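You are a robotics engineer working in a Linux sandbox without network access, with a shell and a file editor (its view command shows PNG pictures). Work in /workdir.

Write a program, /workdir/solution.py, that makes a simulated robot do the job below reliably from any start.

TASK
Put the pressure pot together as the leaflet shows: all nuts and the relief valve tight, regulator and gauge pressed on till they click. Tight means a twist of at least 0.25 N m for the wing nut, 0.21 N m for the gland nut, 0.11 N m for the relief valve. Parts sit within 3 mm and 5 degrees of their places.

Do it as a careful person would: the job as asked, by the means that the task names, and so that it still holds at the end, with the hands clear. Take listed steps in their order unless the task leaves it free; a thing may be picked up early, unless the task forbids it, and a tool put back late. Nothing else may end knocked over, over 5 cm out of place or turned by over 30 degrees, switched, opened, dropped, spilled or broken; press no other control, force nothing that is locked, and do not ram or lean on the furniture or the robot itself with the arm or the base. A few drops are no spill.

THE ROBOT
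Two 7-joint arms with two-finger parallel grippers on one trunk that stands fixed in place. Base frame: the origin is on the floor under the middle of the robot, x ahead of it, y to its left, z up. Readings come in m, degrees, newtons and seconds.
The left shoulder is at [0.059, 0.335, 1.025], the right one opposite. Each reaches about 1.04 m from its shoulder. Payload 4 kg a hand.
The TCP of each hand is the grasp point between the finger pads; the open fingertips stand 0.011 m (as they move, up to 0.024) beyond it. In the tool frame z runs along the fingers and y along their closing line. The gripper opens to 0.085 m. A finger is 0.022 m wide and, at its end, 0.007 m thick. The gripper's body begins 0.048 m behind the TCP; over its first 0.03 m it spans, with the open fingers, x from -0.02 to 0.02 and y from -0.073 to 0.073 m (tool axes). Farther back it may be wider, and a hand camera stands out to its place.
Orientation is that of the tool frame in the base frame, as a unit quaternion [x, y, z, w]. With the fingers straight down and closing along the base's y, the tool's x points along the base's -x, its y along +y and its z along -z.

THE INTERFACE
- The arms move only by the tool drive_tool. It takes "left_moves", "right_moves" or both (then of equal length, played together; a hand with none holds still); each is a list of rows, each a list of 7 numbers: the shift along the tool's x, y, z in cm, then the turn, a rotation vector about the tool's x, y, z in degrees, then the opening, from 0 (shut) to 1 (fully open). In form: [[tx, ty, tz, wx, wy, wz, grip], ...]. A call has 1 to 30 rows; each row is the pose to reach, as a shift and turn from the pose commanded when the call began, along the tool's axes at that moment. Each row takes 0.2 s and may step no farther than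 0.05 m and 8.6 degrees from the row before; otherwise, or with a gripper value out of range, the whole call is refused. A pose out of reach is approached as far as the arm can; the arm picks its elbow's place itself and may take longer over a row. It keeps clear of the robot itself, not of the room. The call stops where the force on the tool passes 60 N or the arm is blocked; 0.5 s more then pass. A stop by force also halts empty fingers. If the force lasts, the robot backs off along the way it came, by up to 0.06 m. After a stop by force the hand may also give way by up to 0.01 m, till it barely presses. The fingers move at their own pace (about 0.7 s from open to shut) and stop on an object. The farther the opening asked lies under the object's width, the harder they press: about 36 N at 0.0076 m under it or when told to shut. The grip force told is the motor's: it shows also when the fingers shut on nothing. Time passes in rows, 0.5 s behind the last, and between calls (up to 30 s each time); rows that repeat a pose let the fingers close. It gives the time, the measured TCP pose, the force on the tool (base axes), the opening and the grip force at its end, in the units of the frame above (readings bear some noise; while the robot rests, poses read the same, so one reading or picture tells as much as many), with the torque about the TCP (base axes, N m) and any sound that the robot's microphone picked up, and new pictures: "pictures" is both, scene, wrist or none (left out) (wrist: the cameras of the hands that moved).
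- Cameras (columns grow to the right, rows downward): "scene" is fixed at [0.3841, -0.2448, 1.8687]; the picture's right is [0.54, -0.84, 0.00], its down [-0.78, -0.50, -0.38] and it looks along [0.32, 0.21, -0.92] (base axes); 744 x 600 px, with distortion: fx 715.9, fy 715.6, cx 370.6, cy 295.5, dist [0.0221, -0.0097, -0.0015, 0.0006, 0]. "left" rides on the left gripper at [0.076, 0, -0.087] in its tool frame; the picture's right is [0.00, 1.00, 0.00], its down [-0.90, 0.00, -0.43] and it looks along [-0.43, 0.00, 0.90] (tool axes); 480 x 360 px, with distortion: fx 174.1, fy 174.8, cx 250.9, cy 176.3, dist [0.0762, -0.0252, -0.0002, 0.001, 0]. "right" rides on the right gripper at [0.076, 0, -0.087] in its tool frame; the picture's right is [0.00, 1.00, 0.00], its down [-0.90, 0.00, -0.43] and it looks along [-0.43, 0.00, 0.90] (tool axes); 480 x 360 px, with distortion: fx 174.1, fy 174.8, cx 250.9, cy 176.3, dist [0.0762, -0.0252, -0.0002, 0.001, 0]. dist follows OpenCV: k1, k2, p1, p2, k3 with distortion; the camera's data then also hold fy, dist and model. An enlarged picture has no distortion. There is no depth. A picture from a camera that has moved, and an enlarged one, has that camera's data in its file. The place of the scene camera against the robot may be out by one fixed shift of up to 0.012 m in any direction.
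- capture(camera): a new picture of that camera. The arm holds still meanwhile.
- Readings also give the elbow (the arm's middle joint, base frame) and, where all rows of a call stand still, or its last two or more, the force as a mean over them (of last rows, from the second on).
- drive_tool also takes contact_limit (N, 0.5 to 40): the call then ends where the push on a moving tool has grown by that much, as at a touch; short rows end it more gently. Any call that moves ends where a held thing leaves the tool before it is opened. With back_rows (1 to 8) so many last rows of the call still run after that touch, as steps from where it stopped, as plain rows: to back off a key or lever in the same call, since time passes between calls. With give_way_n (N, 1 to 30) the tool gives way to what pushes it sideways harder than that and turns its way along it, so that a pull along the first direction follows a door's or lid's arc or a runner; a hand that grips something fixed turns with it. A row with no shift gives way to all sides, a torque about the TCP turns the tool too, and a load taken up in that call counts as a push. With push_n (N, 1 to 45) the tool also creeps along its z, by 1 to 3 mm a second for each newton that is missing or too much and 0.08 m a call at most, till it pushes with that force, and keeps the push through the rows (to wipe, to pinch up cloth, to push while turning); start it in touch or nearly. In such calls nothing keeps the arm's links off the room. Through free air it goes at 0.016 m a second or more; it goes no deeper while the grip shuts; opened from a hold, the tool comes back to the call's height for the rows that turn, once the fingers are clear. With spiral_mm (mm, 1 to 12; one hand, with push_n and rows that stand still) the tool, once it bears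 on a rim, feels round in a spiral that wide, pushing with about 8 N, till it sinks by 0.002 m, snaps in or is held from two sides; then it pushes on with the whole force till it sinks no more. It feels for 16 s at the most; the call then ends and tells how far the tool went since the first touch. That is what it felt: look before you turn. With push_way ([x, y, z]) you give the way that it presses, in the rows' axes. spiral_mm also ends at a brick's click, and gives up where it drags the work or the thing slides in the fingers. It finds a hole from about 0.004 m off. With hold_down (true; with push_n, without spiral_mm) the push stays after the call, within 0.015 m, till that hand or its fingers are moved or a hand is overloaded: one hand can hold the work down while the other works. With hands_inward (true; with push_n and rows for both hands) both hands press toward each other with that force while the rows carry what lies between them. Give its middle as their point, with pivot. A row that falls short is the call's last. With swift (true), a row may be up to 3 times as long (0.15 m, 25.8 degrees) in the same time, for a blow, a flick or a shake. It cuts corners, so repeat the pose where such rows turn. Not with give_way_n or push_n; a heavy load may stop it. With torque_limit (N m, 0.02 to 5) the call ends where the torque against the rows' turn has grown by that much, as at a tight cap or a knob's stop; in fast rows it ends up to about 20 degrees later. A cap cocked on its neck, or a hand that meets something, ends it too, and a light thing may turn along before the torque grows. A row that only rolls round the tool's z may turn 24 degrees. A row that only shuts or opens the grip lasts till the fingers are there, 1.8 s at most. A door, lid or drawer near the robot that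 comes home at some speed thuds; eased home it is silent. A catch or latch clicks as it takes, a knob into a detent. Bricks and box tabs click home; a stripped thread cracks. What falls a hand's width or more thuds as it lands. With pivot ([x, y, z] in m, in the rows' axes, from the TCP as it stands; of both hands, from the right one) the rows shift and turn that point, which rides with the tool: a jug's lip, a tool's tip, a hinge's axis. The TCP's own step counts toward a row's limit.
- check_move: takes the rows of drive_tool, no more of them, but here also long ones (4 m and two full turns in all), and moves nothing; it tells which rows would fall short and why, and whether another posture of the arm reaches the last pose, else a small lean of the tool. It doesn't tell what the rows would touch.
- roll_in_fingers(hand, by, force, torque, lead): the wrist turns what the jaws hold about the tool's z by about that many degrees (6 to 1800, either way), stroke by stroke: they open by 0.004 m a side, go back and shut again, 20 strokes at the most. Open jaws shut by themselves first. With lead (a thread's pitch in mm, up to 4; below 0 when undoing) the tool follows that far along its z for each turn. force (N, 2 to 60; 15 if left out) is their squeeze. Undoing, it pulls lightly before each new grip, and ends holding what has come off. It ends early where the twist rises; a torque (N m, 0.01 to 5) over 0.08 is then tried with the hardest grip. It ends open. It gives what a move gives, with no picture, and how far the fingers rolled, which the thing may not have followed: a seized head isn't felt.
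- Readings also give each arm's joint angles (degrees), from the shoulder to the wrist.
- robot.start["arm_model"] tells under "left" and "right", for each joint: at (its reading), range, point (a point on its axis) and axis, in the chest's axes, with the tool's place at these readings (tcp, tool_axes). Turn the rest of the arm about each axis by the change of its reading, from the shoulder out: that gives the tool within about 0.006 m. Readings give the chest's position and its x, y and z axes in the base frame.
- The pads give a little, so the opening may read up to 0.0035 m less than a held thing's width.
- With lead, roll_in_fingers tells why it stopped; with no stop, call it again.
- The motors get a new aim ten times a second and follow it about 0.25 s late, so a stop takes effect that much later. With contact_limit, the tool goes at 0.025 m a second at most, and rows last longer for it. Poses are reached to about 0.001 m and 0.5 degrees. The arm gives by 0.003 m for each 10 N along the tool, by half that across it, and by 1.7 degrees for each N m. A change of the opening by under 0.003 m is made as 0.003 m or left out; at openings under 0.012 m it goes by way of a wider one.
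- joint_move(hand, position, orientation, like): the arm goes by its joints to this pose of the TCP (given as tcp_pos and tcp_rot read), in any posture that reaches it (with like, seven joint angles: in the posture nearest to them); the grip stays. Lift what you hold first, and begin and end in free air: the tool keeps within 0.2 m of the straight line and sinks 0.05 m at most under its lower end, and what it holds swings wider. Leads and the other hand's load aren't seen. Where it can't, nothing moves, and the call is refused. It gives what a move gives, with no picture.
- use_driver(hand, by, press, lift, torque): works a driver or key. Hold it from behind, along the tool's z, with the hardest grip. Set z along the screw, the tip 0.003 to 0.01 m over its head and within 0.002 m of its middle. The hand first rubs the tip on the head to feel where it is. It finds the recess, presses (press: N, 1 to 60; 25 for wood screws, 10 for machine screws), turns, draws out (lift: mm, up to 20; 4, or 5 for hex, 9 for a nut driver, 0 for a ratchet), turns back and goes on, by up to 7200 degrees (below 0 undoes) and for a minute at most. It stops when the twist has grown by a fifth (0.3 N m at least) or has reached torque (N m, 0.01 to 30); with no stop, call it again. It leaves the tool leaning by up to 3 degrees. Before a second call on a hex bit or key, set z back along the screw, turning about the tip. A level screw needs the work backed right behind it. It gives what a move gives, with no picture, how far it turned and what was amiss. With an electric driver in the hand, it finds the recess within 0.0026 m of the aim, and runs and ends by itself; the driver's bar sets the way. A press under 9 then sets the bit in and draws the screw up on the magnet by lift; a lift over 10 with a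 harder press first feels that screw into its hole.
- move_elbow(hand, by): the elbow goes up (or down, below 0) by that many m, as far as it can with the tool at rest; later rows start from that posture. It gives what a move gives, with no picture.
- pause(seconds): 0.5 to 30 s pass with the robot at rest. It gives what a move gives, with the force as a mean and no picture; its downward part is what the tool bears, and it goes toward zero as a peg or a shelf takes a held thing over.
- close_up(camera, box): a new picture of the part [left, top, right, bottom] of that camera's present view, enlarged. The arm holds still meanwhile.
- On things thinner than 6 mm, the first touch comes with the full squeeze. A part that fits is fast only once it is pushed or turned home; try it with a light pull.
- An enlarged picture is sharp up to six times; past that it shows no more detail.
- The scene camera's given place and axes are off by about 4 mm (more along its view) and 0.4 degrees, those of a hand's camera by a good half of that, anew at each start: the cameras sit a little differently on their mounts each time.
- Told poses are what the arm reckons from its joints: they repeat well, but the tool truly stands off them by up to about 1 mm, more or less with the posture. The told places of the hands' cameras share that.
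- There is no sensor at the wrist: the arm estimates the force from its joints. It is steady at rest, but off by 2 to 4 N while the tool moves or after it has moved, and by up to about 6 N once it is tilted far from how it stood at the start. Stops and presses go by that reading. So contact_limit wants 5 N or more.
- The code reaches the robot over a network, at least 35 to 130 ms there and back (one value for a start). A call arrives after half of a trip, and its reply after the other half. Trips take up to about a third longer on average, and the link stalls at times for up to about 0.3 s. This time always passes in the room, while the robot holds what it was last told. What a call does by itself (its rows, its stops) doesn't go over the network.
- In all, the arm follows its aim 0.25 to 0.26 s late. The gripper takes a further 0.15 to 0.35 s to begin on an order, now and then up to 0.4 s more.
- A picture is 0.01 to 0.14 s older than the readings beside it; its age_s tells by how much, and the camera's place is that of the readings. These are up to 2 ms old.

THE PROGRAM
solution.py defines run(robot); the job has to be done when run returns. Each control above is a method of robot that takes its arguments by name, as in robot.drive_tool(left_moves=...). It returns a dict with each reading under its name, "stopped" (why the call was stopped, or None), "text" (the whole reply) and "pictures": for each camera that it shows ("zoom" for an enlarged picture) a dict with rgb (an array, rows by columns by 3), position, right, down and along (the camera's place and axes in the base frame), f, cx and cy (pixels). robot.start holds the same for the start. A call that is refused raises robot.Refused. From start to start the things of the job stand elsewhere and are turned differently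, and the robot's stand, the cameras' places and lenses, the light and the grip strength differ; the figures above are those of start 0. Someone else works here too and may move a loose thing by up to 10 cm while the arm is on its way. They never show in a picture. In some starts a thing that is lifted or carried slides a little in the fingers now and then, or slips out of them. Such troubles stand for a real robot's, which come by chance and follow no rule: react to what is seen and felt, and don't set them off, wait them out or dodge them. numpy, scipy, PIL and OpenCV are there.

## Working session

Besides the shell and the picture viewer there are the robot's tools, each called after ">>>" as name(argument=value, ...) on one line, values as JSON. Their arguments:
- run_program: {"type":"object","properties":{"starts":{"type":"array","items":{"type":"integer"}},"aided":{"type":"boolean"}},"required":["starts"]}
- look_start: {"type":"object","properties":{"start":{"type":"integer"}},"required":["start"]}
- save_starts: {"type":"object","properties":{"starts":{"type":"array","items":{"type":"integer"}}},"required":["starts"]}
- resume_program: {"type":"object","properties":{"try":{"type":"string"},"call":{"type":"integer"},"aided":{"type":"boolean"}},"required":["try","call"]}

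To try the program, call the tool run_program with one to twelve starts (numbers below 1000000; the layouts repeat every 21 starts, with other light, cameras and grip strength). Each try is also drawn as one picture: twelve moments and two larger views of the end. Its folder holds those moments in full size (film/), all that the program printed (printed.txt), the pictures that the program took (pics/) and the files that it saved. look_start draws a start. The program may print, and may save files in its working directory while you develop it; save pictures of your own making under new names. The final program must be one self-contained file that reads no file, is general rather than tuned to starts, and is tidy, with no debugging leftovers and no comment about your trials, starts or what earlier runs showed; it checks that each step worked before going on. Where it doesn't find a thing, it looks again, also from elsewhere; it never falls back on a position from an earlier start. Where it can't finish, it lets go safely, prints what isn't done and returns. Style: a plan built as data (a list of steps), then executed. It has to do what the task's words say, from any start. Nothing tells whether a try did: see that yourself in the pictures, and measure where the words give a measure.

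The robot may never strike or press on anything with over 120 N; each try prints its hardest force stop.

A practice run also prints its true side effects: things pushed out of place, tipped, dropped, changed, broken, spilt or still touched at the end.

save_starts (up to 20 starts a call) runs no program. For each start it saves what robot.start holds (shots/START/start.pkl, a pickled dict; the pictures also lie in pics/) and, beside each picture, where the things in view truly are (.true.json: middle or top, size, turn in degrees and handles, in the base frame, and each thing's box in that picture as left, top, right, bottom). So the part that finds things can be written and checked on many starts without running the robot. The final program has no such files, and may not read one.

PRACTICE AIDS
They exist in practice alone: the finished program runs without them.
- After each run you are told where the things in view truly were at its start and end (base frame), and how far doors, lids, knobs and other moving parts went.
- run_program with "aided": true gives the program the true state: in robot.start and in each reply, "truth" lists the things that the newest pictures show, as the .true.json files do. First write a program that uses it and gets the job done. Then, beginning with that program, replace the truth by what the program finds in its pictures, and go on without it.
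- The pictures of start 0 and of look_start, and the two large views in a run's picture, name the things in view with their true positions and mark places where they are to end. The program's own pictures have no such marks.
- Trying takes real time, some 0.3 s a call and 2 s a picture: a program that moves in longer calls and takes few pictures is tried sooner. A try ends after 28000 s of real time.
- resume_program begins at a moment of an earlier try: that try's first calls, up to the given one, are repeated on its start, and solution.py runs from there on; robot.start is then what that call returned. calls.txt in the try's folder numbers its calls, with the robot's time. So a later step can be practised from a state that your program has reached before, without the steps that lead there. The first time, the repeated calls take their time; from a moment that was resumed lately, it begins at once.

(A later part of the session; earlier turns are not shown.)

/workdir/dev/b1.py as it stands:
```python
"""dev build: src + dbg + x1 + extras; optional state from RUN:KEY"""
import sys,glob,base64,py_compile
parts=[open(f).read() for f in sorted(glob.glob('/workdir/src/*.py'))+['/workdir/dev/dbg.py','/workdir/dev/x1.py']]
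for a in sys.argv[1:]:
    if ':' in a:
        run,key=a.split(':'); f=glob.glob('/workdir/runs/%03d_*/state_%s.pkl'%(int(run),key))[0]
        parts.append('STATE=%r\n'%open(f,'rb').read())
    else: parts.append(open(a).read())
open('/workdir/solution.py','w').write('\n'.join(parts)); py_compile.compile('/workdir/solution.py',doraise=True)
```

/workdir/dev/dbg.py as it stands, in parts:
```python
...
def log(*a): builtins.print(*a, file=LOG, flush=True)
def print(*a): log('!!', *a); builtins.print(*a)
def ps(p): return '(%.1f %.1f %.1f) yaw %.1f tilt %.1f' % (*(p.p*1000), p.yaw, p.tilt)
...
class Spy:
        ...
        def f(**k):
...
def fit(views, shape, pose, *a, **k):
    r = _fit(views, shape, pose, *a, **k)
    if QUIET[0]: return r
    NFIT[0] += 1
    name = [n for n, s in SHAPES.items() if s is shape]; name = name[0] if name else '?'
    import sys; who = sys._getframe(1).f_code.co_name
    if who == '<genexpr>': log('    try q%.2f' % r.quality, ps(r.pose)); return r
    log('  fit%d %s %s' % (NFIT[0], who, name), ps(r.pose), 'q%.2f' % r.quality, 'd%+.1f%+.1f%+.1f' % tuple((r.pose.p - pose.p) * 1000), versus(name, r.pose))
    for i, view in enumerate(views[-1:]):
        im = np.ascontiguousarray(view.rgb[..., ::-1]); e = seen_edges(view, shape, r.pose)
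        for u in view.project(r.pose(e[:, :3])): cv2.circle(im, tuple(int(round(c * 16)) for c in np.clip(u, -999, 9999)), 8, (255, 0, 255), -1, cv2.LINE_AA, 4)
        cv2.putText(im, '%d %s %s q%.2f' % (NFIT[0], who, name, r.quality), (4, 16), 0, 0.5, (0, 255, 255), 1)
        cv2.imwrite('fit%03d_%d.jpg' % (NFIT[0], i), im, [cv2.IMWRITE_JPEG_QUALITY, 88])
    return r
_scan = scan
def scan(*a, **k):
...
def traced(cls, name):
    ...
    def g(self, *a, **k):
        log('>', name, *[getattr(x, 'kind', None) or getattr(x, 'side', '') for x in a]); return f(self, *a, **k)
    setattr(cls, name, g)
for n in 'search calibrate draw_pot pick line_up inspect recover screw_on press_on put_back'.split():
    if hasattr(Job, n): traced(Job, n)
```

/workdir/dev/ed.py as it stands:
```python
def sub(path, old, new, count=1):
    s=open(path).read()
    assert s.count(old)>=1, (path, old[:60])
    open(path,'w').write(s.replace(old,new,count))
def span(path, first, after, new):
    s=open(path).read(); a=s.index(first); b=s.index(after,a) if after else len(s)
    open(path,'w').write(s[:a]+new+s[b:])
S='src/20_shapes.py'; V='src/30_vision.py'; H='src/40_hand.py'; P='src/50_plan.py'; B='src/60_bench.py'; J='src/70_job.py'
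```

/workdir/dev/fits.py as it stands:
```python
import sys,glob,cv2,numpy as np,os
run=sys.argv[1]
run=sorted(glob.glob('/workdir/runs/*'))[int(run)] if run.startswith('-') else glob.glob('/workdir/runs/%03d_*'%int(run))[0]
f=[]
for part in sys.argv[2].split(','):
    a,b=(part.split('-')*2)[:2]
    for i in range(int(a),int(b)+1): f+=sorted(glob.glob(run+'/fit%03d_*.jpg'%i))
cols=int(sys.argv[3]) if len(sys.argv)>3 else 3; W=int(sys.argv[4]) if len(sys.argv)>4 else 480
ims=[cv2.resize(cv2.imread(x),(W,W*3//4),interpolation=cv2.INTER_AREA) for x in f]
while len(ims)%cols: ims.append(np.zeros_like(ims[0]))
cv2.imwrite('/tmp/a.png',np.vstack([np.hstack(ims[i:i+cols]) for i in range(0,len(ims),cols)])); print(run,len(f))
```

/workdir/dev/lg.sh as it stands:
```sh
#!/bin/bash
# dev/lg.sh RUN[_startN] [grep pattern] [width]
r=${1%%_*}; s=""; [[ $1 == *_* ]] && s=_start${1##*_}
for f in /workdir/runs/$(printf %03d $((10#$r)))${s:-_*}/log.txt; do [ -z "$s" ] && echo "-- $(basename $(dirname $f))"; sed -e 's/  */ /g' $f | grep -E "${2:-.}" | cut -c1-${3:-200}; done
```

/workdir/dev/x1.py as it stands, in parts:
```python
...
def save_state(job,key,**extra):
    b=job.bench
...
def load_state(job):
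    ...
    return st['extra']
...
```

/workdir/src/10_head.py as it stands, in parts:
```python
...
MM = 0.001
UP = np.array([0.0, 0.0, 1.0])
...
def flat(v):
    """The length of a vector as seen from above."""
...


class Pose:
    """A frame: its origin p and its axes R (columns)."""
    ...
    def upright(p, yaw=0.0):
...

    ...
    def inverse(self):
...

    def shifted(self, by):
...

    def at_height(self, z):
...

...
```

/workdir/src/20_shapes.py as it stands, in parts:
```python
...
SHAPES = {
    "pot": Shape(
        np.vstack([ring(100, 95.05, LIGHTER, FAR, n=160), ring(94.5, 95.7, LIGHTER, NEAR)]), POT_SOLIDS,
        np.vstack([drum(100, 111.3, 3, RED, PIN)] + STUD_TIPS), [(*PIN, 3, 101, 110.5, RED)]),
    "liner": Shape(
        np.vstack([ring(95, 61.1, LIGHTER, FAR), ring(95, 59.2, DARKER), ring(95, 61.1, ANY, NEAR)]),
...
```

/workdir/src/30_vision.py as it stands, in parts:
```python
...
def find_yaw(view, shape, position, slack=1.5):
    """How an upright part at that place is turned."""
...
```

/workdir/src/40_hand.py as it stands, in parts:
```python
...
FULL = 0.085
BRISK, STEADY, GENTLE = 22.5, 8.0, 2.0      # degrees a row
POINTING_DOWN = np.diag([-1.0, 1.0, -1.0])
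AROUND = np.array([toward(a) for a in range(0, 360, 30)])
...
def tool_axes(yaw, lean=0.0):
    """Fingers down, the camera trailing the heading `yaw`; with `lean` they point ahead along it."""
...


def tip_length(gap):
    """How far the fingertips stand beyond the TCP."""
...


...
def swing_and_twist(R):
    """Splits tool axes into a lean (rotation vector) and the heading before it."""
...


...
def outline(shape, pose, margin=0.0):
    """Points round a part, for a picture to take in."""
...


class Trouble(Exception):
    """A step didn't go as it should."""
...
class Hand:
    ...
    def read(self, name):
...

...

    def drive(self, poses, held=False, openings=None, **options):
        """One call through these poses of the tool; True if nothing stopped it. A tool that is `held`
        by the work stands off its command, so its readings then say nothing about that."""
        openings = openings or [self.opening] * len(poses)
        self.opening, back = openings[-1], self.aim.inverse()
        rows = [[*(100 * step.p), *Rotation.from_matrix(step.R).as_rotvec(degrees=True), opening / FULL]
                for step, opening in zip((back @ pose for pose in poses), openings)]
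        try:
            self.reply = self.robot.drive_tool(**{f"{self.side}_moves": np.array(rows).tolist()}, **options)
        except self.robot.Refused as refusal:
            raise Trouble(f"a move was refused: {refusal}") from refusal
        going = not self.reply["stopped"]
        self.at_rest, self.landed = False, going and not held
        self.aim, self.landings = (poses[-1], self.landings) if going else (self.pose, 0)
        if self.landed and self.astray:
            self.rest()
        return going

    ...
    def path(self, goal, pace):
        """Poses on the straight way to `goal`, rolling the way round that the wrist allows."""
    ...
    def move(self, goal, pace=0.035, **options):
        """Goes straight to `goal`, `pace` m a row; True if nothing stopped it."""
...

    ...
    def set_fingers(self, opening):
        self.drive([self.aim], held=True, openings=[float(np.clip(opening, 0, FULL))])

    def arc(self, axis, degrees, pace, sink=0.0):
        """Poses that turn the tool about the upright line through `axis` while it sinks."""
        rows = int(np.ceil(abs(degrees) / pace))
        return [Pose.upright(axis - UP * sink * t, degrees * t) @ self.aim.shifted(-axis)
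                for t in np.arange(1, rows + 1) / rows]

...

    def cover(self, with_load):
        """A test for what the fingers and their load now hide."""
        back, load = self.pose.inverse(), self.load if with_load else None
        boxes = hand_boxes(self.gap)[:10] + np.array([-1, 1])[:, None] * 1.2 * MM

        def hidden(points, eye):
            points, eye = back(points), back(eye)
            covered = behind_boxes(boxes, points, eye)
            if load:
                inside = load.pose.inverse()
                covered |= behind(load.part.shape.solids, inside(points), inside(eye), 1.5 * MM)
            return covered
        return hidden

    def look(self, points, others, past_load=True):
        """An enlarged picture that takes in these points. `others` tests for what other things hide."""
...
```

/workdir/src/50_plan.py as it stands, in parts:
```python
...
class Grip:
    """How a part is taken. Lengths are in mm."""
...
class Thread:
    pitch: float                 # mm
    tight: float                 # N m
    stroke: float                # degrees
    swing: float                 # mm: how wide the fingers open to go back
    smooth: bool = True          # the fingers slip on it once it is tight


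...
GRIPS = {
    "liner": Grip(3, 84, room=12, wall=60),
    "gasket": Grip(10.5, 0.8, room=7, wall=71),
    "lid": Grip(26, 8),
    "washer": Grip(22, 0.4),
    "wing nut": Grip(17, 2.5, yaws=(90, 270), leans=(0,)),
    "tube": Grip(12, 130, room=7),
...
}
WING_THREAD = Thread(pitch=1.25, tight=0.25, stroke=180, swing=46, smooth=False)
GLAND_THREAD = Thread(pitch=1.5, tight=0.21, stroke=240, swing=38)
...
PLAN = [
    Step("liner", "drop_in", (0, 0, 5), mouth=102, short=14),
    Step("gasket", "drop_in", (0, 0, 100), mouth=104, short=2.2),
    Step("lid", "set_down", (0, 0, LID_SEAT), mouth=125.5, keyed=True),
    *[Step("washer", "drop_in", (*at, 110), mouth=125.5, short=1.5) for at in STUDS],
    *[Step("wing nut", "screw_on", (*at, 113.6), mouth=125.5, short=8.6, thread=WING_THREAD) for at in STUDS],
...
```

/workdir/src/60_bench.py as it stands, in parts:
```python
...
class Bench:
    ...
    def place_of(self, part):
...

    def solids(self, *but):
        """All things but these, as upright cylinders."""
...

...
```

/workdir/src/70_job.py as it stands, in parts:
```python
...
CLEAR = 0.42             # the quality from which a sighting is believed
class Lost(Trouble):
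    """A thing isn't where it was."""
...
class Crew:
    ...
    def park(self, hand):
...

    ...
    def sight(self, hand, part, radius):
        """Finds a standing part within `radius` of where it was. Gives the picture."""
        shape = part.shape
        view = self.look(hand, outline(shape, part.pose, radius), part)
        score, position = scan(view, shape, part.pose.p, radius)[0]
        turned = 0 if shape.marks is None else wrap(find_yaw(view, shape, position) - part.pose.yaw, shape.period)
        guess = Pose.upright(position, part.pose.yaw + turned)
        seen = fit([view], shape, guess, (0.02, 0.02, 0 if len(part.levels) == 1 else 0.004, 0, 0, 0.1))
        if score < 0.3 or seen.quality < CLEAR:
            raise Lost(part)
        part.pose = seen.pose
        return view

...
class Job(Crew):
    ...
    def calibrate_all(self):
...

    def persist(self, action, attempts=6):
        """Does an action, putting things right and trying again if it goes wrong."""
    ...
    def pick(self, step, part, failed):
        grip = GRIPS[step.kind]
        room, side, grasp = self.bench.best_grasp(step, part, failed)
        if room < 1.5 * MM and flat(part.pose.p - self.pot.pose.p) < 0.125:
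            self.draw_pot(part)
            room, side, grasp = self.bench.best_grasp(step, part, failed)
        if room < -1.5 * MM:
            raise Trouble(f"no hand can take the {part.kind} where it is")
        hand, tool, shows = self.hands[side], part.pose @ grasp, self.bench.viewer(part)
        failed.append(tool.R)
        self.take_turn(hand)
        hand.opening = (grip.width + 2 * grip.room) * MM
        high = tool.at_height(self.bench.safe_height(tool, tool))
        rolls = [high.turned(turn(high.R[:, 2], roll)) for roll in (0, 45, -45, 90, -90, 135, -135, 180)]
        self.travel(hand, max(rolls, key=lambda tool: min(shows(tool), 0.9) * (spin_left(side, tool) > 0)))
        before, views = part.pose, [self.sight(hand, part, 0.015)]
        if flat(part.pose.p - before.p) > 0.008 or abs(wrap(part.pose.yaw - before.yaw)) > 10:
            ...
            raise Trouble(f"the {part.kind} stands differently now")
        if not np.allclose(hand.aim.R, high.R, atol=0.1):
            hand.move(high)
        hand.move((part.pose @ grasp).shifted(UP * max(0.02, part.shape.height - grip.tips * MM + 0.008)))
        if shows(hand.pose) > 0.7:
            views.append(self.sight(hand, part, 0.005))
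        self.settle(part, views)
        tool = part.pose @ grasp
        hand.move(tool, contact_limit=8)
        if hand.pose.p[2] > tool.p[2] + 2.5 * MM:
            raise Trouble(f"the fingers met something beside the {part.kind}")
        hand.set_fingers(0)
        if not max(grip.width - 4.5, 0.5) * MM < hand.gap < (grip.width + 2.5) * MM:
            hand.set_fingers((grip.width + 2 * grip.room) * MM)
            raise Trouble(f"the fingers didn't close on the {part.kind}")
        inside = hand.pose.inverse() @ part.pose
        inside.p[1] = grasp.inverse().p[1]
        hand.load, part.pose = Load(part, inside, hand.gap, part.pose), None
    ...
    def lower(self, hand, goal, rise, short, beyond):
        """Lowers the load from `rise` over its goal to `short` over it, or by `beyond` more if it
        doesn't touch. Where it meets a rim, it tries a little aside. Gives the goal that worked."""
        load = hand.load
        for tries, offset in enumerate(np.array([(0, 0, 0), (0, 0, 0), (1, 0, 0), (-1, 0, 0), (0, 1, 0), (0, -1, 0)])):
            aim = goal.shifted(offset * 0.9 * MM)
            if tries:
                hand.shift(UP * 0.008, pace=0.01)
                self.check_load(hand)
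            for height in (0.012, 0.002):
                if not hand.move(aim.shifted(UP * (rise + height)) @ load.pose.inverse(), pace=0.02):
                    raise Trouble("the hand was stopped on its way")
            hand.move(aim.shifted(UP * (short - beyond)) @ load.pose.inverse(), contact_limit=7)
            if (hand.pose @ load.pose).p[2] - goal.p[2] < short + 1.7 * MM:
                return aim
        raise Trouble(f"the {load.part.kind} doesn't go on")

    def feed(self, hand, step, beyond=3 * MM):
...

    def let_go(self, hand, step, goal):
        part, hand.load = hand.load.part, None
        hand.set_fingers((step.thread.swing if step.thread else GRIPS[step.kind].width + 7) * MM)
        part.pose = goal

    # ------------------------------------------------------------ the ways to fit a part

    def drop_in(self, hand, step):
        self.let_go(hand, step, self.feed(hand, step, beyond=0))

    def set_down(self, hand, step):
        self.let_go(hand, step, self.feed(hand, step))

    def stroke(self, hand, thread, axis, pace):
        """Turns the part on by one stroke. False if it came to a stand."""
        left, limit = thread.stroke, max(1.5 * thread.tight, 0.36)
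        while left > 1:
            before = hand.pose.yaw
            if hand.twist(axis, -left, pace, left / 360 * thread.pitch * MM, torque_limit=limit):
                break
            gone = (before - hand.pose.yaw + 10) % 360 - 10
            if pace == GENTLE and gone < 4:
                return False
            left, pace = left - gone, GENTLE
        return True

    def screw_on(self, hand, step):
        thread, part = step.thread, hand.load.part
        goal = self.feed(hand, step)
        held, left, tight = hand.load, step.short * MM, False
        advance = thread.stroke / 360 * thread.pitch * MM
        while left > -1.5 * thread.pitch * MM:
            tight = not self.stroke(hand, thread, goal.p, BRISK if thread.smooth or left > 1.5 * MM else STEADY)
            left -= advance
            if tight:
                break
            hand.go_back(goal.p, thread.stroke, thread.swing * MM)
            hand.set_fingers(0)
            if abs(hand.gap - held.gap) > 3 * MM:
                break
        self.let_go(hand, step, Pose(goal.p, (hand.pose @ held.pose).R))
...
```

```bash
cd /workdir
python3 - <<'EOF'
exec(open('dev/ed.py').read())
sub(H,'''BRISK, STEADY, GENTLE = 22.5, 8.0, 2.0      # degrees a row
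''','')
span(H,'    def arc(self','    def cover(self','''    def touch(self, goal, force=7):
        """Feels its way to `goal`, and eases off where something holds it up."""
        if self.drive(self.path(goal, 0.035), held=True, contact_limit=force) and self.pose.p[2] > goal.p[2] + 1.5 * MM:
            self.drive([goal.at_height(self.pose.p[2] - 0.5 * MM)], held=True)

    def twist(self, axis, degrees, pitch=0.0, pace=8.0, **options):
        """Turns clockwise about the upright line through `axis`, sinking along a thread of that pitch."""
        rows = int(np.ceil(abs(degrees) / pace))
        poses = [Pose.upright(axis - UP * pitch * angle / 360, -angle) @ self.aim.shifted(-axis)
                 for angle in np.linspace(0, degrees, rows + 1)[1:]]
        return self.drive(poses, held=True, **options)

''')
sub(H,'''    def drive(self, poses, held=False, openings=None, **options):''','''    def drive(self, poses, held=False, **options):''')
sub(H,'''        openings = openings or [self.opening] * len(poses)
        self.opening, back = openings[-1], self.aim.inverse()
        rows = [[*(100 * step.p), *Rotation.from_matrix(step.R).as_rotvec(degrees=True), opening / FULL]
                for step, opening in zip((back @ pose for pose in poses), openings)]
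''','''        rows = [[*(100 * step.p), *Rotation.from_matrix(step.R).as_rotvec(degrees=True), self.opening / FULL]
                for step in (self.aim.inverse() @ pose for pose in poses)]
''')
sub(H,'''        self.drive([self.aim], held=True, openings=[float(np.clip(opening, 0, FULL))])
''','''        self.opening = min(opening, FULL)
        self.drive([self.aim], held=True)
''')
sub(P,'"wing nut": Grip(17, 2.5,','"wing nut": Grip(17, 3.5,')
sub(P,'''    tight: float                 # N m
''','')
sub(P,'''    smooth: bool = True          # the fingers slip on it once it is tight
''','''    winged: bool = False         # once it is tight, wings force the fingers apart; else the fingers slip on it
''')
span(P,'WING_THREAD','PLAN =','''WING_THREAD = Thread(pitch=1.25, stroke=180, swing=46, winged=True)
GLAND_THREAD = Thread(pitch=1.5, stroke=180, swing=38)
VALVE_THREAD = Thread(pitch=1.5, stroke=90, swing=26)
TWIST = 0.38                     # N m: ends a stroke; more than any thread needs, less than turns the pot

''')
sub(J,'''        hand.move(tool, contact_limit=8)
        if hand.pose.p[2] > tool.p[2] + 2.5 * MM:''','''        hand.touch(tool)
        if hand.pose.p[2] > tool.p[2] + 2 * MM:''')
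sub(J,'''            hand.move(aim.shifted(UP * (short - beyond)) @ load.pose.inverse(), contact_limit=7)
''','''            hand.touch(aim.shifted(UP * (short - beyond)) @ load.pose.inverse())
''')
span(J,'    def let_go(self',None,'''    def let_go(self, hand, step, goal):
        part, hand.load = hand.load.part, None
        hand.set_fingers((step.thread.swing if step.thread else GRIPS[step.kind].width + 7) * MM)
        part.seat = self.pot.pose.inverse() @ goal

    def inspect(self, hand, step, part):
        """Makes sure that a part is on its place. Gives how far it stands above its seat."""
        goal = self.bench.place_of(part)
        hand.move(hand.aim.at_height(max(hand.aim.p[2] + 0.04, goal.p[2] + part.shape.height + (0.09 if part.big else 0.035))))
        if step.way in ("screw_on", "press_on"):
            self.sight(hand, self.pot, 0.02)
            goal = self.pot.pose @ Pose(np.array(step.at) * MM, part.seat.R)
        view = self.look(hand, outline(part.shape, goal, 0.008), part)
        if step.thread and step.thread.winged:
            goal = Pose.upright(goal.p, find_yaw(view, part.shape, goal.p))
        play = 0.001 if part.big else 0.0002
        seen = max((fit([view], part.shape, goal.shifted(UP * rise * MM), (play, play, 0.003, 0.02, 0.02, 0.1))
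                    for rise in (0, 2.5, 5, 8)), key=lambda seen: seen.quality)
        if seen.quality < CLEAR or flat(seen.pose.p - goal.p) > 2.2 * MM or seen.pose.tilt > 4:
            part.pose, part.seat = seen.pose, None
            raise Lost(part)
        part.seat = self.pot.pose.inverse() @ Pose.upright(goal.p, seen.pose.yaw)
        return seen.pose.p[2] - goal.p[2]

    # ------------------------------------------------------------ the ways to fit a part

    def lay_on(self, hand, step, beyond):
        part = hand.load.part
        self.let_go(hand, step, self.feed(hand, step, beyond))
        height = self.inspect(hand, step, part)
        if height > 2.2 * MM:
            part.pose, part.seat = self.bench.place_of(part).shifted(UP * height), None
            raise Trouble(f"the {part.kind} doesn't lie flat")

    def drop_in(self, hand, step):
        self.lay_on(hand, step, 0)

    def set_down(self, hand, step):
        self.lay_on(hand, step, 3 * MM)

    @staticmethod
    def is_tight(hand, thread, axis, stopped):
        """Tries a part that may have come to its seat."""
        if not thread.winged:
            return stopped and not any(hand.twist(axis, 8, pace=2, torque_limit=TWIST) for _ in range(2))
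        for _ in range(11 if stopped else 1):
            if hand.gap > hand.load.gap + 0.5 * MM:
                hand.twist(axis, 3)
                return True
            hand.load.gap = min(hand.load.gap, hand.gap)
            if stopped:
                hand.twist(axis, 4)
        return False

    def tighten(self, hand, thread, axis, first, height):
        """Turns the load down by `height` and on till it is tight, in strokes from the heading `first`."""
        pitch = thread.pitch * MM
        left = 360 * (height / pitch + (2 if thread.winged else 1.1))
        done = (first - hand.aim.yaw + 20) % 360 - 20
        while left > 1:
            if done > thread.stroke - 3:
                hand.set_fingers(thread.swing * MM)
                hand.twist(axis, -thread.stroke)
                hand.set_fingers(0)
                done -= thread.stroke
                if abs(hand.gap - hand.load.gap) > 3 * MM:
                    return False
                if self.is_tight(hand, thread, axis, False):
                    return True
            before = hand.aim.yaw
            stopped = not hand.twist(axis, min(thread.stroke - done, left), pitch, torque_limit=TWIST)
            if self.is_tight(hand, thread, axis, stopped):
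                return True
            gone = (before - hand.aim.yaw + 20) % 360 - 20
            done, left = done + gone, left - max(gone, 5)
        return not thread.winged

    def screw_on(self, hand, step):
        load, goal = hand.load, self.feed(hand, step)
        first, height = hand.aim.yaw, step.short * MM
        for _ in range(3):
            tight = self.tighten(hand, step.thread, goal.p, first, height)
            grasp = self.pot.pose.inverse() @ hand.aim
            self.let_go(hand, step, goal)
            height = self.inspect(hand, step, load.part)
            if tight and height < 1.3 * MM:
                return
            goal = self.bench.place_of(load.part)
            hand.touch(self.pot.pose @ grasp)
            hand.set_fingers(0)
            hand.load = load
        self.let_go(hand, step, goal)
        raise Trouble(f"the {step.kind} doesn't come tight")

    def push(self, hand, give):
        """Pushes straight down, harder and harder, till a click or till the tool has sunk by `give`."""
        start = hand.aim
        for depth in np.arange(0.008, 0.045, 0.006):
            going = hand.drive([start.shifted(-UP * depth)], held=True, contact_limit=40)
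            clicked, sunk = hand.heard_click, start.p[2] - hand.pose.p[2]
            if clicked or not going or sunk > give:
                break
        hand.drive([start.shifted(-UP * sunk)], held=True)
        return clicked

    def press_on(self, hand, step):
        part, goal = hand.load.part, self.feed(hand, step)
        clicked = self.push(hand, 0.006)
        self.let_go(hand, step, goal)
        for _ in range(3):
            if self.inspect(hand, step, part) < 1.3 * MM and clicked:
                return
            gap = 2 * part.shape.solids[np.argmax(part.shape.solids[:, 4]), 2] - 0.008
            top = self.bench.place_of(part).p + UP * (part.shape.height + tip_length(gap))
            hand.opening, tool = gap, Pose(top, tool_axes(swing_and_twist(hand.aim.R)[1]))
            hand.move(tool.shifted(UP * 0.015))
            hand.touch(tool.shifted(-UP * 0.002))
            clicked = self.push(hand, 0.006) or clicked
        raise Trouble(f"the {step.kind} doesn't click")

    def do(self, step):
        part = min((part for part in self.bench.parts if part.kind == step.kind and not part.seat),
                   key=lambda part: flat(part.pose.p - self.pot.pose.p))
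        failed = []

        def attempt():
            if part.seat:
                raise Trouble(f"the {step.kind} is on its place, but not fast")
            hand = next((hand for hand in self.hands.values() if hand.load), None) or self.pick(step, part, failed)
            getattr(self, step.way)(hand, step)
        self.persist(attempt)
        if step.kind == "lid":
            self.pot.kind = "closed pot"
            self.calibrate_all()
''')
sub(J,'''            raise Trouble(f"no hand can take the {part.kind} where it is")
''','''            raise Lost(part)
''')
s=open('dev/dbg.py').read()
s=s.replace("""    if who == '<genexpr>': log('    try q%.2f' % r.quality, ps(r.pose)); return r
""","""    if who == '<genexpr>': TRIES.append((views, shape, pose, r)); return r
    show(views, shape, pose, r, who, name); return r
TRIES = []
def flush(who):
    if TRIES:
        views, shape, pose, r = max(TRIES, key=lambda t: t[3].quality); pose = TRIES[0][2]
        log('  tries', ' '.join('%.2f' % t[3].quality for t in TRIES)); NFIT[0] += 1; TRIES.clear()
        show(views, shape, pose, r, who, [n for n, s in SHAPES.items() if s is shape][0])
def show(views, shape, pose, r, who, name):
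""").replace("""    NFIT[0] += 1
    name = [""","""    name = [""").replace("""    show(views, shape, pose, r, who, name); return r
""","""    NFIT[0] += 1; show(views, shape, pose, r, who, name); return r
""").replace("""[cv2.IMWRITE_JPEG_QUALITY, 88])
    return r
""","""[cv2.IMWRITE_JPEG_QUALITY, 88])
""").replace("""for x in a]); return f(self, *a, **k)
""","""for x in a])
        try: return f(self, *a, **k)
        finally: flush(name)
""").replace("'search calibrate","'check_load search calibrate").replace("        log('>', name,","        if name != 'check_load': log('>', name,")
open('dev/dbg.py','w').write(s)
EOF
cat > dev/t_a.py <<'EOF'

def run(robot):
    robot=Spy(robot); job=Job(robot)
    try:
        first=load_state(job)['next']; job.calibrate_all()
        for i,step in list(enumerate(PLAN))[first:]:
            job.do(step); save_state(job,i+1,next=i+1)
        for hand in job.hands.values(): job.park(hand)
        log('ALL DONE')
    except Exception:
        log('FAILED',traceback.format_exc()); builtins.print('FAILED')
EOF
python3 dev/b1.py 21:6 dev/t_a.py
```

```text
(no output)
```

>>> resume_program(try="021_start8", call=175, aided=true)

```text
start 8: the program ran to its end; ended at 820 s after 256 calls; force stops 0; side effects: none; picture: runs/026_start8/film.png
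truly, at the start (base frame, m): pressure pot middle [0.743, -0.023, 0.803], turned -87.0 degrees; pot liner middle [0.768, -0.204, 0.787], turned -87.0 degrees; lid gasket middle [0.787, -0.411, 0.754], turned -67.0 degrees; pot lid middle [0.747, 0.299, 0.757], turned -93.0 degrees; pick-up tube middle [0.579, 0.296, 0.824], turned -92.0 degrees; clamp washer middle [0.527, -0.168, 0.758], turned -88.0 degrees; clamp washer middle [0.529, -0.233, 0.758], turned -88.0 degrees; clamp washer middle [0.531, -0.298, 0.758], turned -88.0 degrees; wing nut middle [0.582, -0.166, 0.758], turned -88.0 degrees; wing nut middle [0.584, -0.231, 0.758], turned -88.0 degrees; wing nut middle [0.586, -0.296, 0.758], turned -88.0 degrees; gland nut middle [0.576, 0.233, 0.756], turned -92.0 degrees; relief valve middle [0.574, 0.181, 0.766], turned -92.0 degrees; air regulator middle [0.572, 0.132, 0.777], turned -92.0 degrees; air gauge middle [0.569, 0.066, 0.766], turned -92.0 degrees; fittings block middle [0.574, 0.176, 0.762], turned -92.0 degrees
truly, at the end (base frame, m): pressure pot middle [0.591, -0.047, 0.803], turned -103.0 degrees; pot lid middle [0.592, -0.048, 0.861], turned -103.0 degrees; pick-up tube middle [0.579, 0.296, 0.824], turned -92.0 degrees; clamp washer middle [0.672, -0.066, 0.852], turned -100.0 degrees; clamp washer middle [0.567, 0.032, 0.852], turned 61.0 degrees; clamp washer middle [0.535, -0.107, 0.852], turned -72.0 degrees; wing nut middle [0.672, -0.065, 0.863], turned -27.0 degrees; wing nut middle [0.567, 0.033, 0.864], turned -58.0 degrees; wing nut middle [0.586, -0.296, 0.758], turned -88.0 degrees; gland nut middle [0.576, 0.233, 0.756], turned -92.0 degrees; relief valve middle [0.574, 0.181, 0.766], turned -92.0 degrees; air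 regulator middle [0.572, 0.132, 0.777], turned -92.0 degrees; air gauge middle [0.569, 0.066, 0.766], turned -92.0 degrees; nut board middle [0.557, -0.232, 0.748], turned -88.0 degrees; gasket rest middle [0.786, -0.412, 0.746], turned -68.0 degrees; fittings block middle [0.574, 0.176, 0.762], turned -92.0 degrees
trouble: the wing nut isn't where it was
trouble: the wing nut isn't where it was
trouble: the wing nut isn't where it was
trouble: the wing nut isn't where it was
trouble: the wing nut isn't where it was
trouble: the wing nut isn't where it was
FAILED
```

```bash
cd /workdir; dev/lg.sh 26_8 . 150 | sed -n '/> pick/,$p' | sed -e 's/ ln[0-9.]*//' -e 's/tor=0.38//' | awk '/gap4[56]/ && !/STOP/ {next} {print}' | head -170
```

```text
> pick wing nut wing nut 
 #32 t328 l n1 (595.7 -42.7 925.1) yaw49.9 F -2 -3 -2 Mz -0.01 gap85.1/0 q43,88 
 #33 t332 l n19 (359.7 429.7 1030.8) yaw179.9 F 3 -3 -2 Mz -0.02 gap85.1/0 q107,20 
 #34 t335 r n14 (585.9 -167.7 918.2) yaw90.0 F 0 -0 1 Mz -0.26 gap26.8/0 q75,-108 
 scan 0.94
 fit5 sight wing nut (582.2 -166.2 749.1) yaw 2.0 tilt 0.0 q0.77 d-0.1-0.5+1.5 TRUE-0.2+0.2-1.1 y+0 t0
 #37 t339 r n6 (582.8 -166.4 800.7) yaw91.9 F 0 -1 0 Mz -0.03 gap26.8/0 q83,-108 
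 scan 0.87
 fit6 sight wing nut (581.8 -166.1 748.4) yaw 2.5 tilt 0.0 q0.80 d-0.1+0.8-0.7 TRUE+0.2+0.1-0.4 y-1 t0
 fit7 settle wing nut (582.0 -166.0 748.4) yaw 1.9 tilt 0.0 q0.77 d+0.2+0.0-0.1 TRUE+0.0+0.0-0.4 y+0 t0
 fit8 settle wing nut (581.8 -165.8 748.0) yaw 2.5 tilt 0.0 q0.80 d-0.2+0.2+0.0 TRUE+0.2-0.2-0.0 y-0 t0
 #40 t342 r n1 con=7 (582.1 -165.6 776.3) yaw92.3 F 0 3 -2 Mz -0.10 gap26.8/0 q84,-108 
 #41 t344 r n1 (582.0 -165.7 776.2) yaw92.3 F 0 3 -2 Mz -0.13 gap16.7/36 q84,-108 
 tries 0.73 0.73 0.72
 fit9 check_load wing nut (581.6 -165.6 748.0) yaw 2.4 tilt 0.0 q0.73 d-0.3+0.2+0.0 TRUE+0.4-0.4-0.0 y-0 t0
 #44 t346 r n2 (582.1 -165.6 791.4) yaw92.3 F 3 1 1 Mz -0.10 gap16.7/35 q83,-108 
> screw_on right wing nut
> line_up right wing nut
 #45 t348 r n7 (582.2 -165.9 926.2) yaw92.4 F 0 0 -1 Mz -0.18 gap16.7/35 q75,-107 
 #46 t353 r n21 (665.5 -87.2 925.4) yaw-107.8 F 0 -1 -0 Mz -0.11 gap16.7/35 q42,38 
 #47 t355 r n7 (690.8 -63.8 925.4) yaw-60.0 F -1 2 -1 Mz -0.03 gap16.7/35 q26,88 
 #48 t356 r n1 (691.6 -64.3 918.6) yaw-60.0 F 0 2 -1 Mz 0.05 gap16.7/35 q27,88 
 tries 0.61 0.61 0.64 0.59 0.56 0.61 0.60 0.49 0.61 0.49 0.62 0.51 0.48 0.62 0.42 0.61
 fit10 check_load wing nut (690.8 -63.0 892.0) yaw -150.1 tilt 1.2 q0.64 d-0.8+1.0+1.6 TRUE+0.2-1.0-2.0 y+0 t0
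 fit11 sight_seat closed pot (596.3 -42.0 740.0) yaw -0.1 tilt 0.0 q0.68 d+0.4+0.4-0.0 TRUE-1.3-1.0-0.0 y+0 t0
 fit12 sight_seat ? (595.4 -42.6 740.0) yaw -0.1 tilt 0.0 q0.49 d-0.9-0.5+0.0 
 #52 t359 r n2 (678.1 -42.8 904.2) yaw-59.9 F 1 0 2 Mz -0.29 gap16.7/35 q32,83 
 #53 t360 r n1 (678.7 -43.3 895.0) yaw-60.0 F -0 -0 -1 Mz 0.11 gap16.7/35 q33,83 
 #54 t362 r n1 con=7 (677.8 -42.6 889.4) yaw-60.0 F -1 0 1 Mz -0.03 gap16.7/35 q34,82 STOP-force row 1 
 #55 t367 r n23  (678.4 -42.8 888.5) yaw120.3 F -3 1 -1 Mz 0.15 gap16.7/35 q31,-89 
 #58 t376 r n1 (678.3 -43.1 889.2) yaw-59.6 F -0 -1 -1 Mz -0.14 gap16.7/34 q34,83 
 #59 t382 r n23  (678.0 -42.0 888.5) yaw120.3 F -6 -1 -0 Mz -0.02 gap16.7/35 q31,-89 
 #62 t392 r n1 (678.5 -43.0 888.3) yaw-59.7 F 0 -1 0 Mz 0.10 gap16.7/35 q34,83 
 #63 t397 r n23  (678.0 -42.1 887.7) yaw120.3 F -4 1 1 Mz 0.06 gap16.7/35 q31,-89 
 #66 t405 r n1 (678.3 -43.2 887.8) yaw-59.7 F 0 1 -0 Mz -0.08 gap16.7/35 q34,83 
 #67 t410 r n23  (678.2 -42.2 886.9) yaw120.1 F -2 0 -1 Mz 0.16 gap16.7/34 q32,-89 
 #70 t418 r n1 (678.4 -43.1 887.1) yaw-59.6 F 1 1 0 Mz 0.03 gap16.7/35 q34,84 
 #71 t423 r n23  (678.0 -41.8 886.3) yaw120.3 F -2 2 -1 Mz -0.09 gap16.7/35 q32,-89 
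 #74 t432 r n1 (678.4 -42.8 886.6) yaw-59.7 F -1 1 -1 Mz -0.12 gap16.7/35 q34,83 
 #75 t438 r n23  (678.6 -42.4 886.0) yaw120.4 F -3 1 -1 Mz -0.03 gap16.7/35 q31,-89 
 #78 t446 r n1 (678.3 -42.9 886.2) yaw-59.9 F 1 0 -1 Mz -0.03 gap16.7/35 q34,83 
 #79 t451 r n23  (678.3 -42.5 885.4) yaw120.3 F -1 1 0 Mz 0.01 gap16.4/35 q32,-89 
 #82 t459 r n1 (678.5 -43.0 885.4) yaw-59.9 F -1 -1 0 Mz -0.14 gap16.4/35 q34,83 
 #83 t467 r n23  (678.1 -41.9 884.8) yaw120.3 F -3 1 -1 Mz -0.13 gap16.4/35 q32,-89 
 #86 t475 r n1 (678.8 -43.4 884.6) yaw-59.7 F -2 1 -1 Mz 0.03 gap16.4/35 q34,83 
 #87 t480 r n23  (678.0 -41.6 884.0) yaw120.4 F -3 2 -1 Mz 0.04 gap16.4/35 q32,-89 
 #90 t489 r n1 (678.5 -43.1 884.1) yaw-59.6 F 1 0 -1 Mz -0.13 gap16.4/35 q34,83 
 #91 t494 r n23  (678.3 -41.9 883.4) yaw119.9 F -3 0 -1 Mz -0.11 gap16.4/35 q32,-89 
 #94 t503 r n1 (678.9 -43.3 884.0) yaw-59.7 F 2 -0 0 Mz 0.19 gap16.4/35 q34,83 
 #95 t508 r n23  (678.4 -41.8 883.1) yaw120.3 F -1 -0 1 Mz -0.11 gap16.4/36 q32,-90 
 #98 t516 r n1 (678.7 -43.3 882.8) yaw-59.7 F 1 -1 -1 Mz 0.04 gap16.4/35 q34,83 
 #99 t522 r n23  (678.2 -41.9 881.9) yaw120.1 F -2 1 -1 Mz -0.02 gap16.4/34 q32,-90 
 #102 t530 r n1 (678.9 -43.5 882.5) yaw-59.7 F -0 2 1 Mz -0.07 gap16.4/34 q35,83 
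 #103 t535 r n23  (679.2 -42.5 882.6) yaw-165.3 F 1 2 -1 Mz 0.08 gap16.7/35 q30,-17 STOP-torque row 14 
 #104 t536 r n1 (679.1 -42.7 882.6) yaw-168.7 F 1 2 -1 Mz 0.21 gap16.7/35 q30,-20 
 #105 t537 r n1 (679.1 -42.7 882.5) yaw-173.1 F 1 1 0 Mz 0.21 gap16.7/35 q31,-25 
 #106 t538 r n1 (679.1 -42.7 882.5) yaw-176.8 F 0 0 1 Mz -0.06 gap16.7/34 q31,-28 
 #107 t539 r n1 (679.1 -42.7 882.5) yaw179.2 F 0 0 1 Mz 0.14 gap16.7/35 q31,-32 
 #108 t539 r n1 (679.1 -42.8 882.5) yaw175.3 F 0 1 -2 Mz 0.13 gap16.7/34 q31,-36 
 #109 t540 r n1 (679.0 -42.8 882.5) yaw171.3 F 1 0 0 Mz 0.14 gap16.7/35 q32,-40 
 #110 t541 r n1 (679.0 -42.8 882.4) yaw167.5 F 1 2 1 Mz 0.33 gap16.7/35 q32,-43 
 #111 t542 r n1 (679.1 -42.9 882.4) yaw163.6 F -1 -2 0 Mz 0.33 gap16.7/35 q32,-47 
 #112 t543 r n1 (679.0 -43.3 882.4) yaw159.4 F -1 0 -1 Mz 0.09 gap16.7/35 q31,-51 
 #113 t544 r n1 (679.1 -45.2 882.4) yaw155.9 F 4 -1 2 Mz 0.36 gap16.7/35 q30,-54 
 #114 t544 r n1 (678.9 -45.5 882.4) yaw151.4 F -0 -4 -0 Mz 0.46 gap16.7/34 q32,-58 
 #115 t545 r n4  (679.1 -45.5 882.5) yaw144.9 F 1 -0 2 Mz 0.20 gap16.7/35 q33,-65 STOP-torque row 3 
 #116 t546 r n1 (679.2 -45.7 882.6) yaw141.3 F 2 -1 2 Mz 0.45 gap16.7/35 q32,-68 
 #117 t547 r n1 (679.3 -45.8 883.0) yaw137.4 F 4 -2 -1 Mz 0.17 gap16.7/35 q32,-72 
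 #118 t548 r n1 (679.4 -46.1 883.1) yaw133.7 F 3 -2 4 Mz 0.29 gap16.7/34 q32,-75 
 #119 t549 r n1 (679.0 -46.8 883.1) yaw129.9 F 2 -4 3 Mz 0.47 gap16.7/34 q32,-79 
 #120 t550 r n1 (678.9 -47.1 883.1) yaw125.6 F 0 -2 -2 Mz 0.50 gap16.7/35 q33,-83 
 #121 t550 r n1 (678.5 -47.9 882.8) yaw121.4 F 1 -3 -0 Mz 0.49 gap17.3/35 q34,-87 
 #122 t551 r n1 (678.5 -48.0 882.8) yaw118.2 F 1 -5 2 Mz 0.39 gap16.7/35 q34,-90 
> inspect right wing nut wing nut
 scan 0.89
 fit13 sight closed pot (596.2 -42.3 740.0) yaw -3.9 tilt 0.0 q0.72 d+1.5-0.3+0.0 TRUE-1.2-0.7-0.0 y-0 t0
 tries 0.79 0.78 0.78 0.26
 fit14 inspect wing nut (678.8 -48.1 854.7) yaw 59.9 tilt 0.8 q0.79 d-0.2-0.1+1.1 TRUE-0.8+0.1-1.7 y+0 t0
=== state 7 after call 127
> pick wing nut wing nut 
 #128 t563 r n21 (589.6 -230.3 925.0) yaw-92.4 F 0 -0 -1 Mz 0.12 gap26.8/0 q76,52 
 #129 t564 r n1 (587.6 -233.3 925.0) yaw-90.2 F -0 0 1 Mz 0.08 gap26.8/0 q76,55 
 #130 t565 r n1 (587.7 -233.1 897.6) yaw-90.2 F 0 0 -1 Mz -0.02 gap26.8/0 q79,54 
 scan 0.92
 fit15 sight wing nut (584.4 -231.0 748.9) yaw 1.5 tilt 0.0 q0.78 d+0.3+0.2+1.3 TRUE-0.4-0.0-0.9 y+1 t0
 #133 t568 r n5 (584.3 -230.2 800.6) yaw-88.5 F -0 1 -2 Mz -0.02 gap26.8/0 q86,50 
 scan 0.95
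 fit16 sight wing nut (584.5 -230.5 749.0) yaw 1.6 tilt 0.0 q0.87 d+0.1-0.1+0.0 TRUE-0.5-0.5-1.0 y+0 t0
 fit17 settle wing nut (584.5 -231.1 747.9) yaw 1.5 tilt 0.0 q0.82 d+0.0-0.6-1.0 TRUE-0.5+0.1+0.1 y+0 t0
 fit18 settle wing nut (584.5 -231.0 748.0) yaw 1.5 tilt 0.0 q0.86 d+0.0+0.1+0.0 TRUE-0.5+0.0-0.0 y+0 t0
 #136 t572 r n1 con=7 (584.1 -230.7 776.2) yaw-88.4 F -2 2 0 Mz -0.03 gap26.8/0 q86,49 
 #137 t573 r n1 (584.2 -230.8 776.4) yaw-88.5 F -2 2 1 Mz -0.02 gap16.7/34 q86,49 
 tries 0.79 0.79 0.79
 fit19 check_load wing nut (584.4 -230.9 748.0) yaw 1.8 tilt 0.0 q0.79 d+0.2+0.2+0.0 TRUE-0.4-0.1-0.0 y+0 t0
 #140 t575 r n2 (584.6 -231.1 791.5) yaw-88.5 F -1 -1 -2 Mz -0.05 gap16.7/35 q86,50 
> screw_on right wing nut
> line_up right wing nut
 #141 t578 r n7 (584.5 -231.1 925.6) yaw-88.5 F -0 0 0 Mz -0.09 gap16.7/35 q77,56 
 #142 t580 r n11 (574.8 13.6 925.4) yaw-49.3 F -0 1 1 Mz 0.02 gap16.7/35 q54,76 
 #143 t581 r n1 (575.3 13.1 918.8) yaw-49.3 F 0 2 -2 Mz 0.19 gap16.7/35 q55,76 
 tries 0.62 0.64 0.65 0.63 0.53 0.46 0.64 0.53 0.61 0.48 0.60 0.49 0.46 0.58 0.37 0.59
 fit20 check_load wing nut (574.1 14.7 894.0) yaw 41.0 tilt 2.2 q0.65 d-1.6+1.7+2.8 TRUE+0.9-1.7-3.0 y+0 t0
 fit21 sight_seat closed pot (595.9 -42.5 740.0) yaw -3.8 tilt 0.0 q0.61 d-0.2-0.2+0.0 TRUE-0.9-0.5-0.0 y-0 t0
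 fit22 sight_seat ? (595.9 -42.5 740.0) yaw -3.8 tilt 0.0 q0.66 d-0.1+0.0+0.0 
 #147 t584 r n2 (560.2 30.8 903.3) yaw-49.0 F -1 -0 -0 Mz -0.05 gap16.7/35 q58,72 
 #148 t585 r n1 (559.4 31.1 893.7) yaw-48.9 F 0 0 -2 Mz 0.06 gap16.7/35 q58,71 
 #149 t586 r n1 con=7 (558.7 32.5 889.5) yaw-48.9 F -1 -1 1 Mz 0.06 gap16.7/35 q59,71 STOP-force row 1 
 #150 t592 r n23  (559.3 31.7 888.6) yaw131.3 F -2 3 1 Mz -0.12 gap16.7/34 q59,-90 
 #153 t600 r n1 (559.7 30.8 888.6) yaw-49.0 F 2 1 0 Mz 0.14 gap16.7/35 q59,72 
 #154 t606 r n23  (558.7 33.4 887.8) yaw131.2 F -1 4 0 Mz 0.01 gap16.7/34 q59,-89 
 #157 t614 r n1 (560.0 31.7 888.2) yaw-48.8 F 1 2 -1 Mz -0.06 gap16.7/35 q58,72 
 #158 t619 r n23  (558.9 33.2 887.3) yaw131.2 F -2 3 1 Mz 0.00 gap16.7/35 q58,-89 
 #161 t628 r n1 (559.5 31.7 887.0) yaw-49.1 F 2 1 -1 Mz 0.02 gap16.7/35 q59,72 
 #162 t633 r n23  (558.8 32.7 886.5) yaw130.9 F -4 2 -0 Mz -0.14 gap16.7/36 q58,-89 
 #165 t642 r n1 (559.4 31.4 886.7) yaw-48.8 F 2 2 0 Mz -0.10 gap16.7/35 q59,72 
 #166 t649 r n23  (559.0 32.5 885.9) yaw130.8 F -2 3 -2 Mz -0.01 gap16.7/35 q59,-88 
 #169 t657 r n1 (559.6 31.5 886.0) yaw-49.1 F 3 1 0 Mz 0.04 gap16.7/34 q59,73 
 #170 t662 r n23  (558.4 32.8 885.2) yaw131.1 F -2 2 -1 Mz -0.08 gap16.4/35 q59,-89 
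 #173 t670 r n1 (559.2 31.7 885.3) yaw-48.9 F -0 2 -1 Mz -0.01 gap16.4/35 q59,72 
 #174 t675 r n23  (558.8 32.3 884.4) yaw131.3 F -3 4 3 Mz -0.01 gap16.4/35 q59,-88 
 #177 t684 r n1 (559.6 31.0 884.8) yaw-48.8 F 1 3 -1 Mz 0.00 gap16.4/35 q59,73 
 #178 t689 r n23  (558.6 32.8 884.0) yaw131.0 F -3 1 -0 Mz -0.05 gap16.4/35 q59,-88 
 #181 t698 r n1 (559.3 31.9 883.9) yaw-48.9 F 2 1 -0 Mz -0.18 gap16.4/35 q59,72 
 #182 t701 r n23  (559.0 31.8 883.7) yaw-108.0 F -2 1 0 Mz -0.29 gap16.4/36 q56,20 STOP-torque row 9 
 #183 t702 r n1 (559.0 31.8 883.7) yaw-111.4 F 0 3 -0 Mz 0.00 gap16.4/35 q56,17 
 #184 t702 r n1 (558.9 31.8 883.7) yaw-115.7 F 1 -1 0 Mz -0.13 gap16.4/35 q56,14 
 #185 t703 r n1 (558.9 31.8 883.7) yaw-119.5 F -1 -1 -1 Mz -0.01 gap16.4/35 q56,10 
 #186 t704 r n1 (558.9 31.9 883.6) yaw-123.5 F 2 -1 -2 Mz -0.15 gap16.4/35 q56,6 
 #187 t705 r n1 (558.9 31.9 883.6) yaw-127.8 F 0 -1 0 Mz 0.04 gap16.4/35 q56,3 
 #188 t706 r n1 (558.9 31.9 883.6) yaw-131.6 F 1 -1 -1 Mz 0.14 gap16.4/35 q56,-1 
 #189 t707 r n1 (558.8 31.9 883.6) yaw-135.6 F 1 2 -1 Mz 0.02 gap16.4/35 q56,-4 
 #190 t707 r n1 (558.8 31.9 883.6) yaw-139.8 F 1 -1 -1 Mz 0.13 gap16.4/34 q56,-8 
 #191 t708 r n1 (558.8 31.9 883.6) yaw-143.7 F 3 0 -1 Mz 0.00 gap16.4/34 q56,-11 
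 #192 t709 r n1 (558.8 32.0 883.6) yaw-147.8 F 1 -2 -1 Mz -0.07 gap16.4/35 q56,-15 
 #193 t710 r n1 (558.8 32.0 883.5) yaw-151.7 F 1 0 0 Mz -0.11 gap16.4/35 q56,-18 
 #194 t713 r n10  (558.8 32.3 883.3) yaw131.4 F -0 1 -0 Mz 0.04 gap16.4/35 q60,-87 
 #197 t721 r n1 (559.5 31.5 883.1) yaw-48.9 F -0 -1 -0 Mz 0.08 gap16.4/35 q59,73 
 #198 t727 r n23  (558.7 32.8 882.4) yaw131.2 F -2 1 1 Mz -0.20 gap16.4/35 q60,-87 
 #201 t734 r n1 (559.9 31.3 882.8) yaw-48.8 F 1 -0 -2 Mz -0.07 gap16.4/35 q59,73 
 #202 t740 r n23  (558.4 32.9 882.2) yaw131.4 F -0 3 -1 Mz 0.09 gap16.4/35 q60,-87 
 #205 t748 r n1 (559.5 31.3 882.8) yaw-48.9 F 2 -2 -2 Mz -0.03 gap16.4/34 q59,73 
 #206 t756 r n23  (559.1 31.9 881.9) yaw131.5 F -0 1 -0 Mz -0.06 gap16.7/35 q60,-87 
 #209 t764 r n1 (559.6 31.4 881.7) yaw-48.7 F 1 -1 1 Mz 0.18 gap16.7/34 q59,73 
 #210 t766 r n23  (561.3 31.0 881.6) yaw-79.0 F 3 0 -1 Mz 0.01 gap16.7/35 q58,46 STOP-torque row 6 
 #211 t767 r n1 (561.4 31.4 881.6) yaw-82.0 F 6 -1 0 Mz 0.56 gap17.3/35 q57,43 
 #212 t768 r n1 (561.5 31.7 881.5) yaw-84.6 F 8 2 1 Mz 0.67 gap17.6/35 q57,41 
> inspect right wing nut wing nut
 scan 0.35
 fit23 sight closed pot (589.2 -39.8 740.0) yaw -10.2 tilt 0.0 q0.59 d+1.2+1.2+0.0 TRUE+1.8-6.2-0.0 y+1 t0
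 tries 0.42 0.42 0.36 0.42
 fit24 inspect wing nut (561.1 38.3 860.7) yaw 27.6 tilt 0.4 q0.42 d+0.0-0.0+7.1 TRUE-0.1-7.3-6.7 y+8 t0
 #219 t778 r n1 (561.3 38.8 881.7) yaw-91.6 F -3 1 -2 Mz 0.16 gap21.2/35 q56,35 
 #220 t779 r n18  (564.4 37.7 881.3) yaw-95.7 F 3 1 0 Mz 0.34 gap21.6/35 q56,31 STOP-torque row 2 
 #221 t780 r n1 (564.7 38.1 881.4) yaw-97.7 F 4 2 -1 Mz 0.59 gap22.0/35 q56,30 
> inspect right wing nut wing nut
 scan 0.40
 fit25 sight closed pot (591.2 -45.4 740.0) yaw 102.1 tilt 0.0 q0.78 d+0.4-0.9+0.0 TRUE-0.2-1.6-0.0 y-115 t0
 tries 0.00 0.00 0.00 0.00
 fit26 inspect wing nut (529.6 -101.0 853.6) yaw 0.0 tilt 0.0 q0.00 d+0.0+0.0+0.0 TRUE+37.4+134.0+0.4 y+32 t0
!! trouble: the wing nut isn't where it was
> recover 
> search 
 #227 t786 r n1 (563.2 38.0 925.4) yaw-99.0 F -0 1 -0 Mz 0.10 gap85.1/0 q51,30 
 #228 t790 r n16 (469.3 -101.0 1008.2) yaw179.9 F 2 -1 0 Mz 0.19 gap85.1/0 q107,-59 
 assign wing nut | next []
 #231 t795 r n11 (359.9 -430.2 1031.3) yaw-179.9 F 3 1 1 Mz 0.05 gap85.1/0 q107,19 
 #232 t797 l n8 (517.8 238.2 1058.6) yaw179.8 F 0 1 -1 Mz -0.12 gap85.1/0 q104,-21 
 #238 t803 r n8 (518.7 -238.7 1058.8) yaw180.0 F 1 0 0 Mz -0.08 gap85.1/0 q104,-22 
 assign wing nut 0.44 TRUE-269.2+184.6+105.3 y+63 t0 | next ['0.92 (586 -296)']
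> pick wing nut wing nut 
```

```bash
cd /workdir; python3 dev/fits.py 26 9,10,12,13,14,20,23,24,25 3 420
```

```text
/workdir/runs/026_start8 9
```

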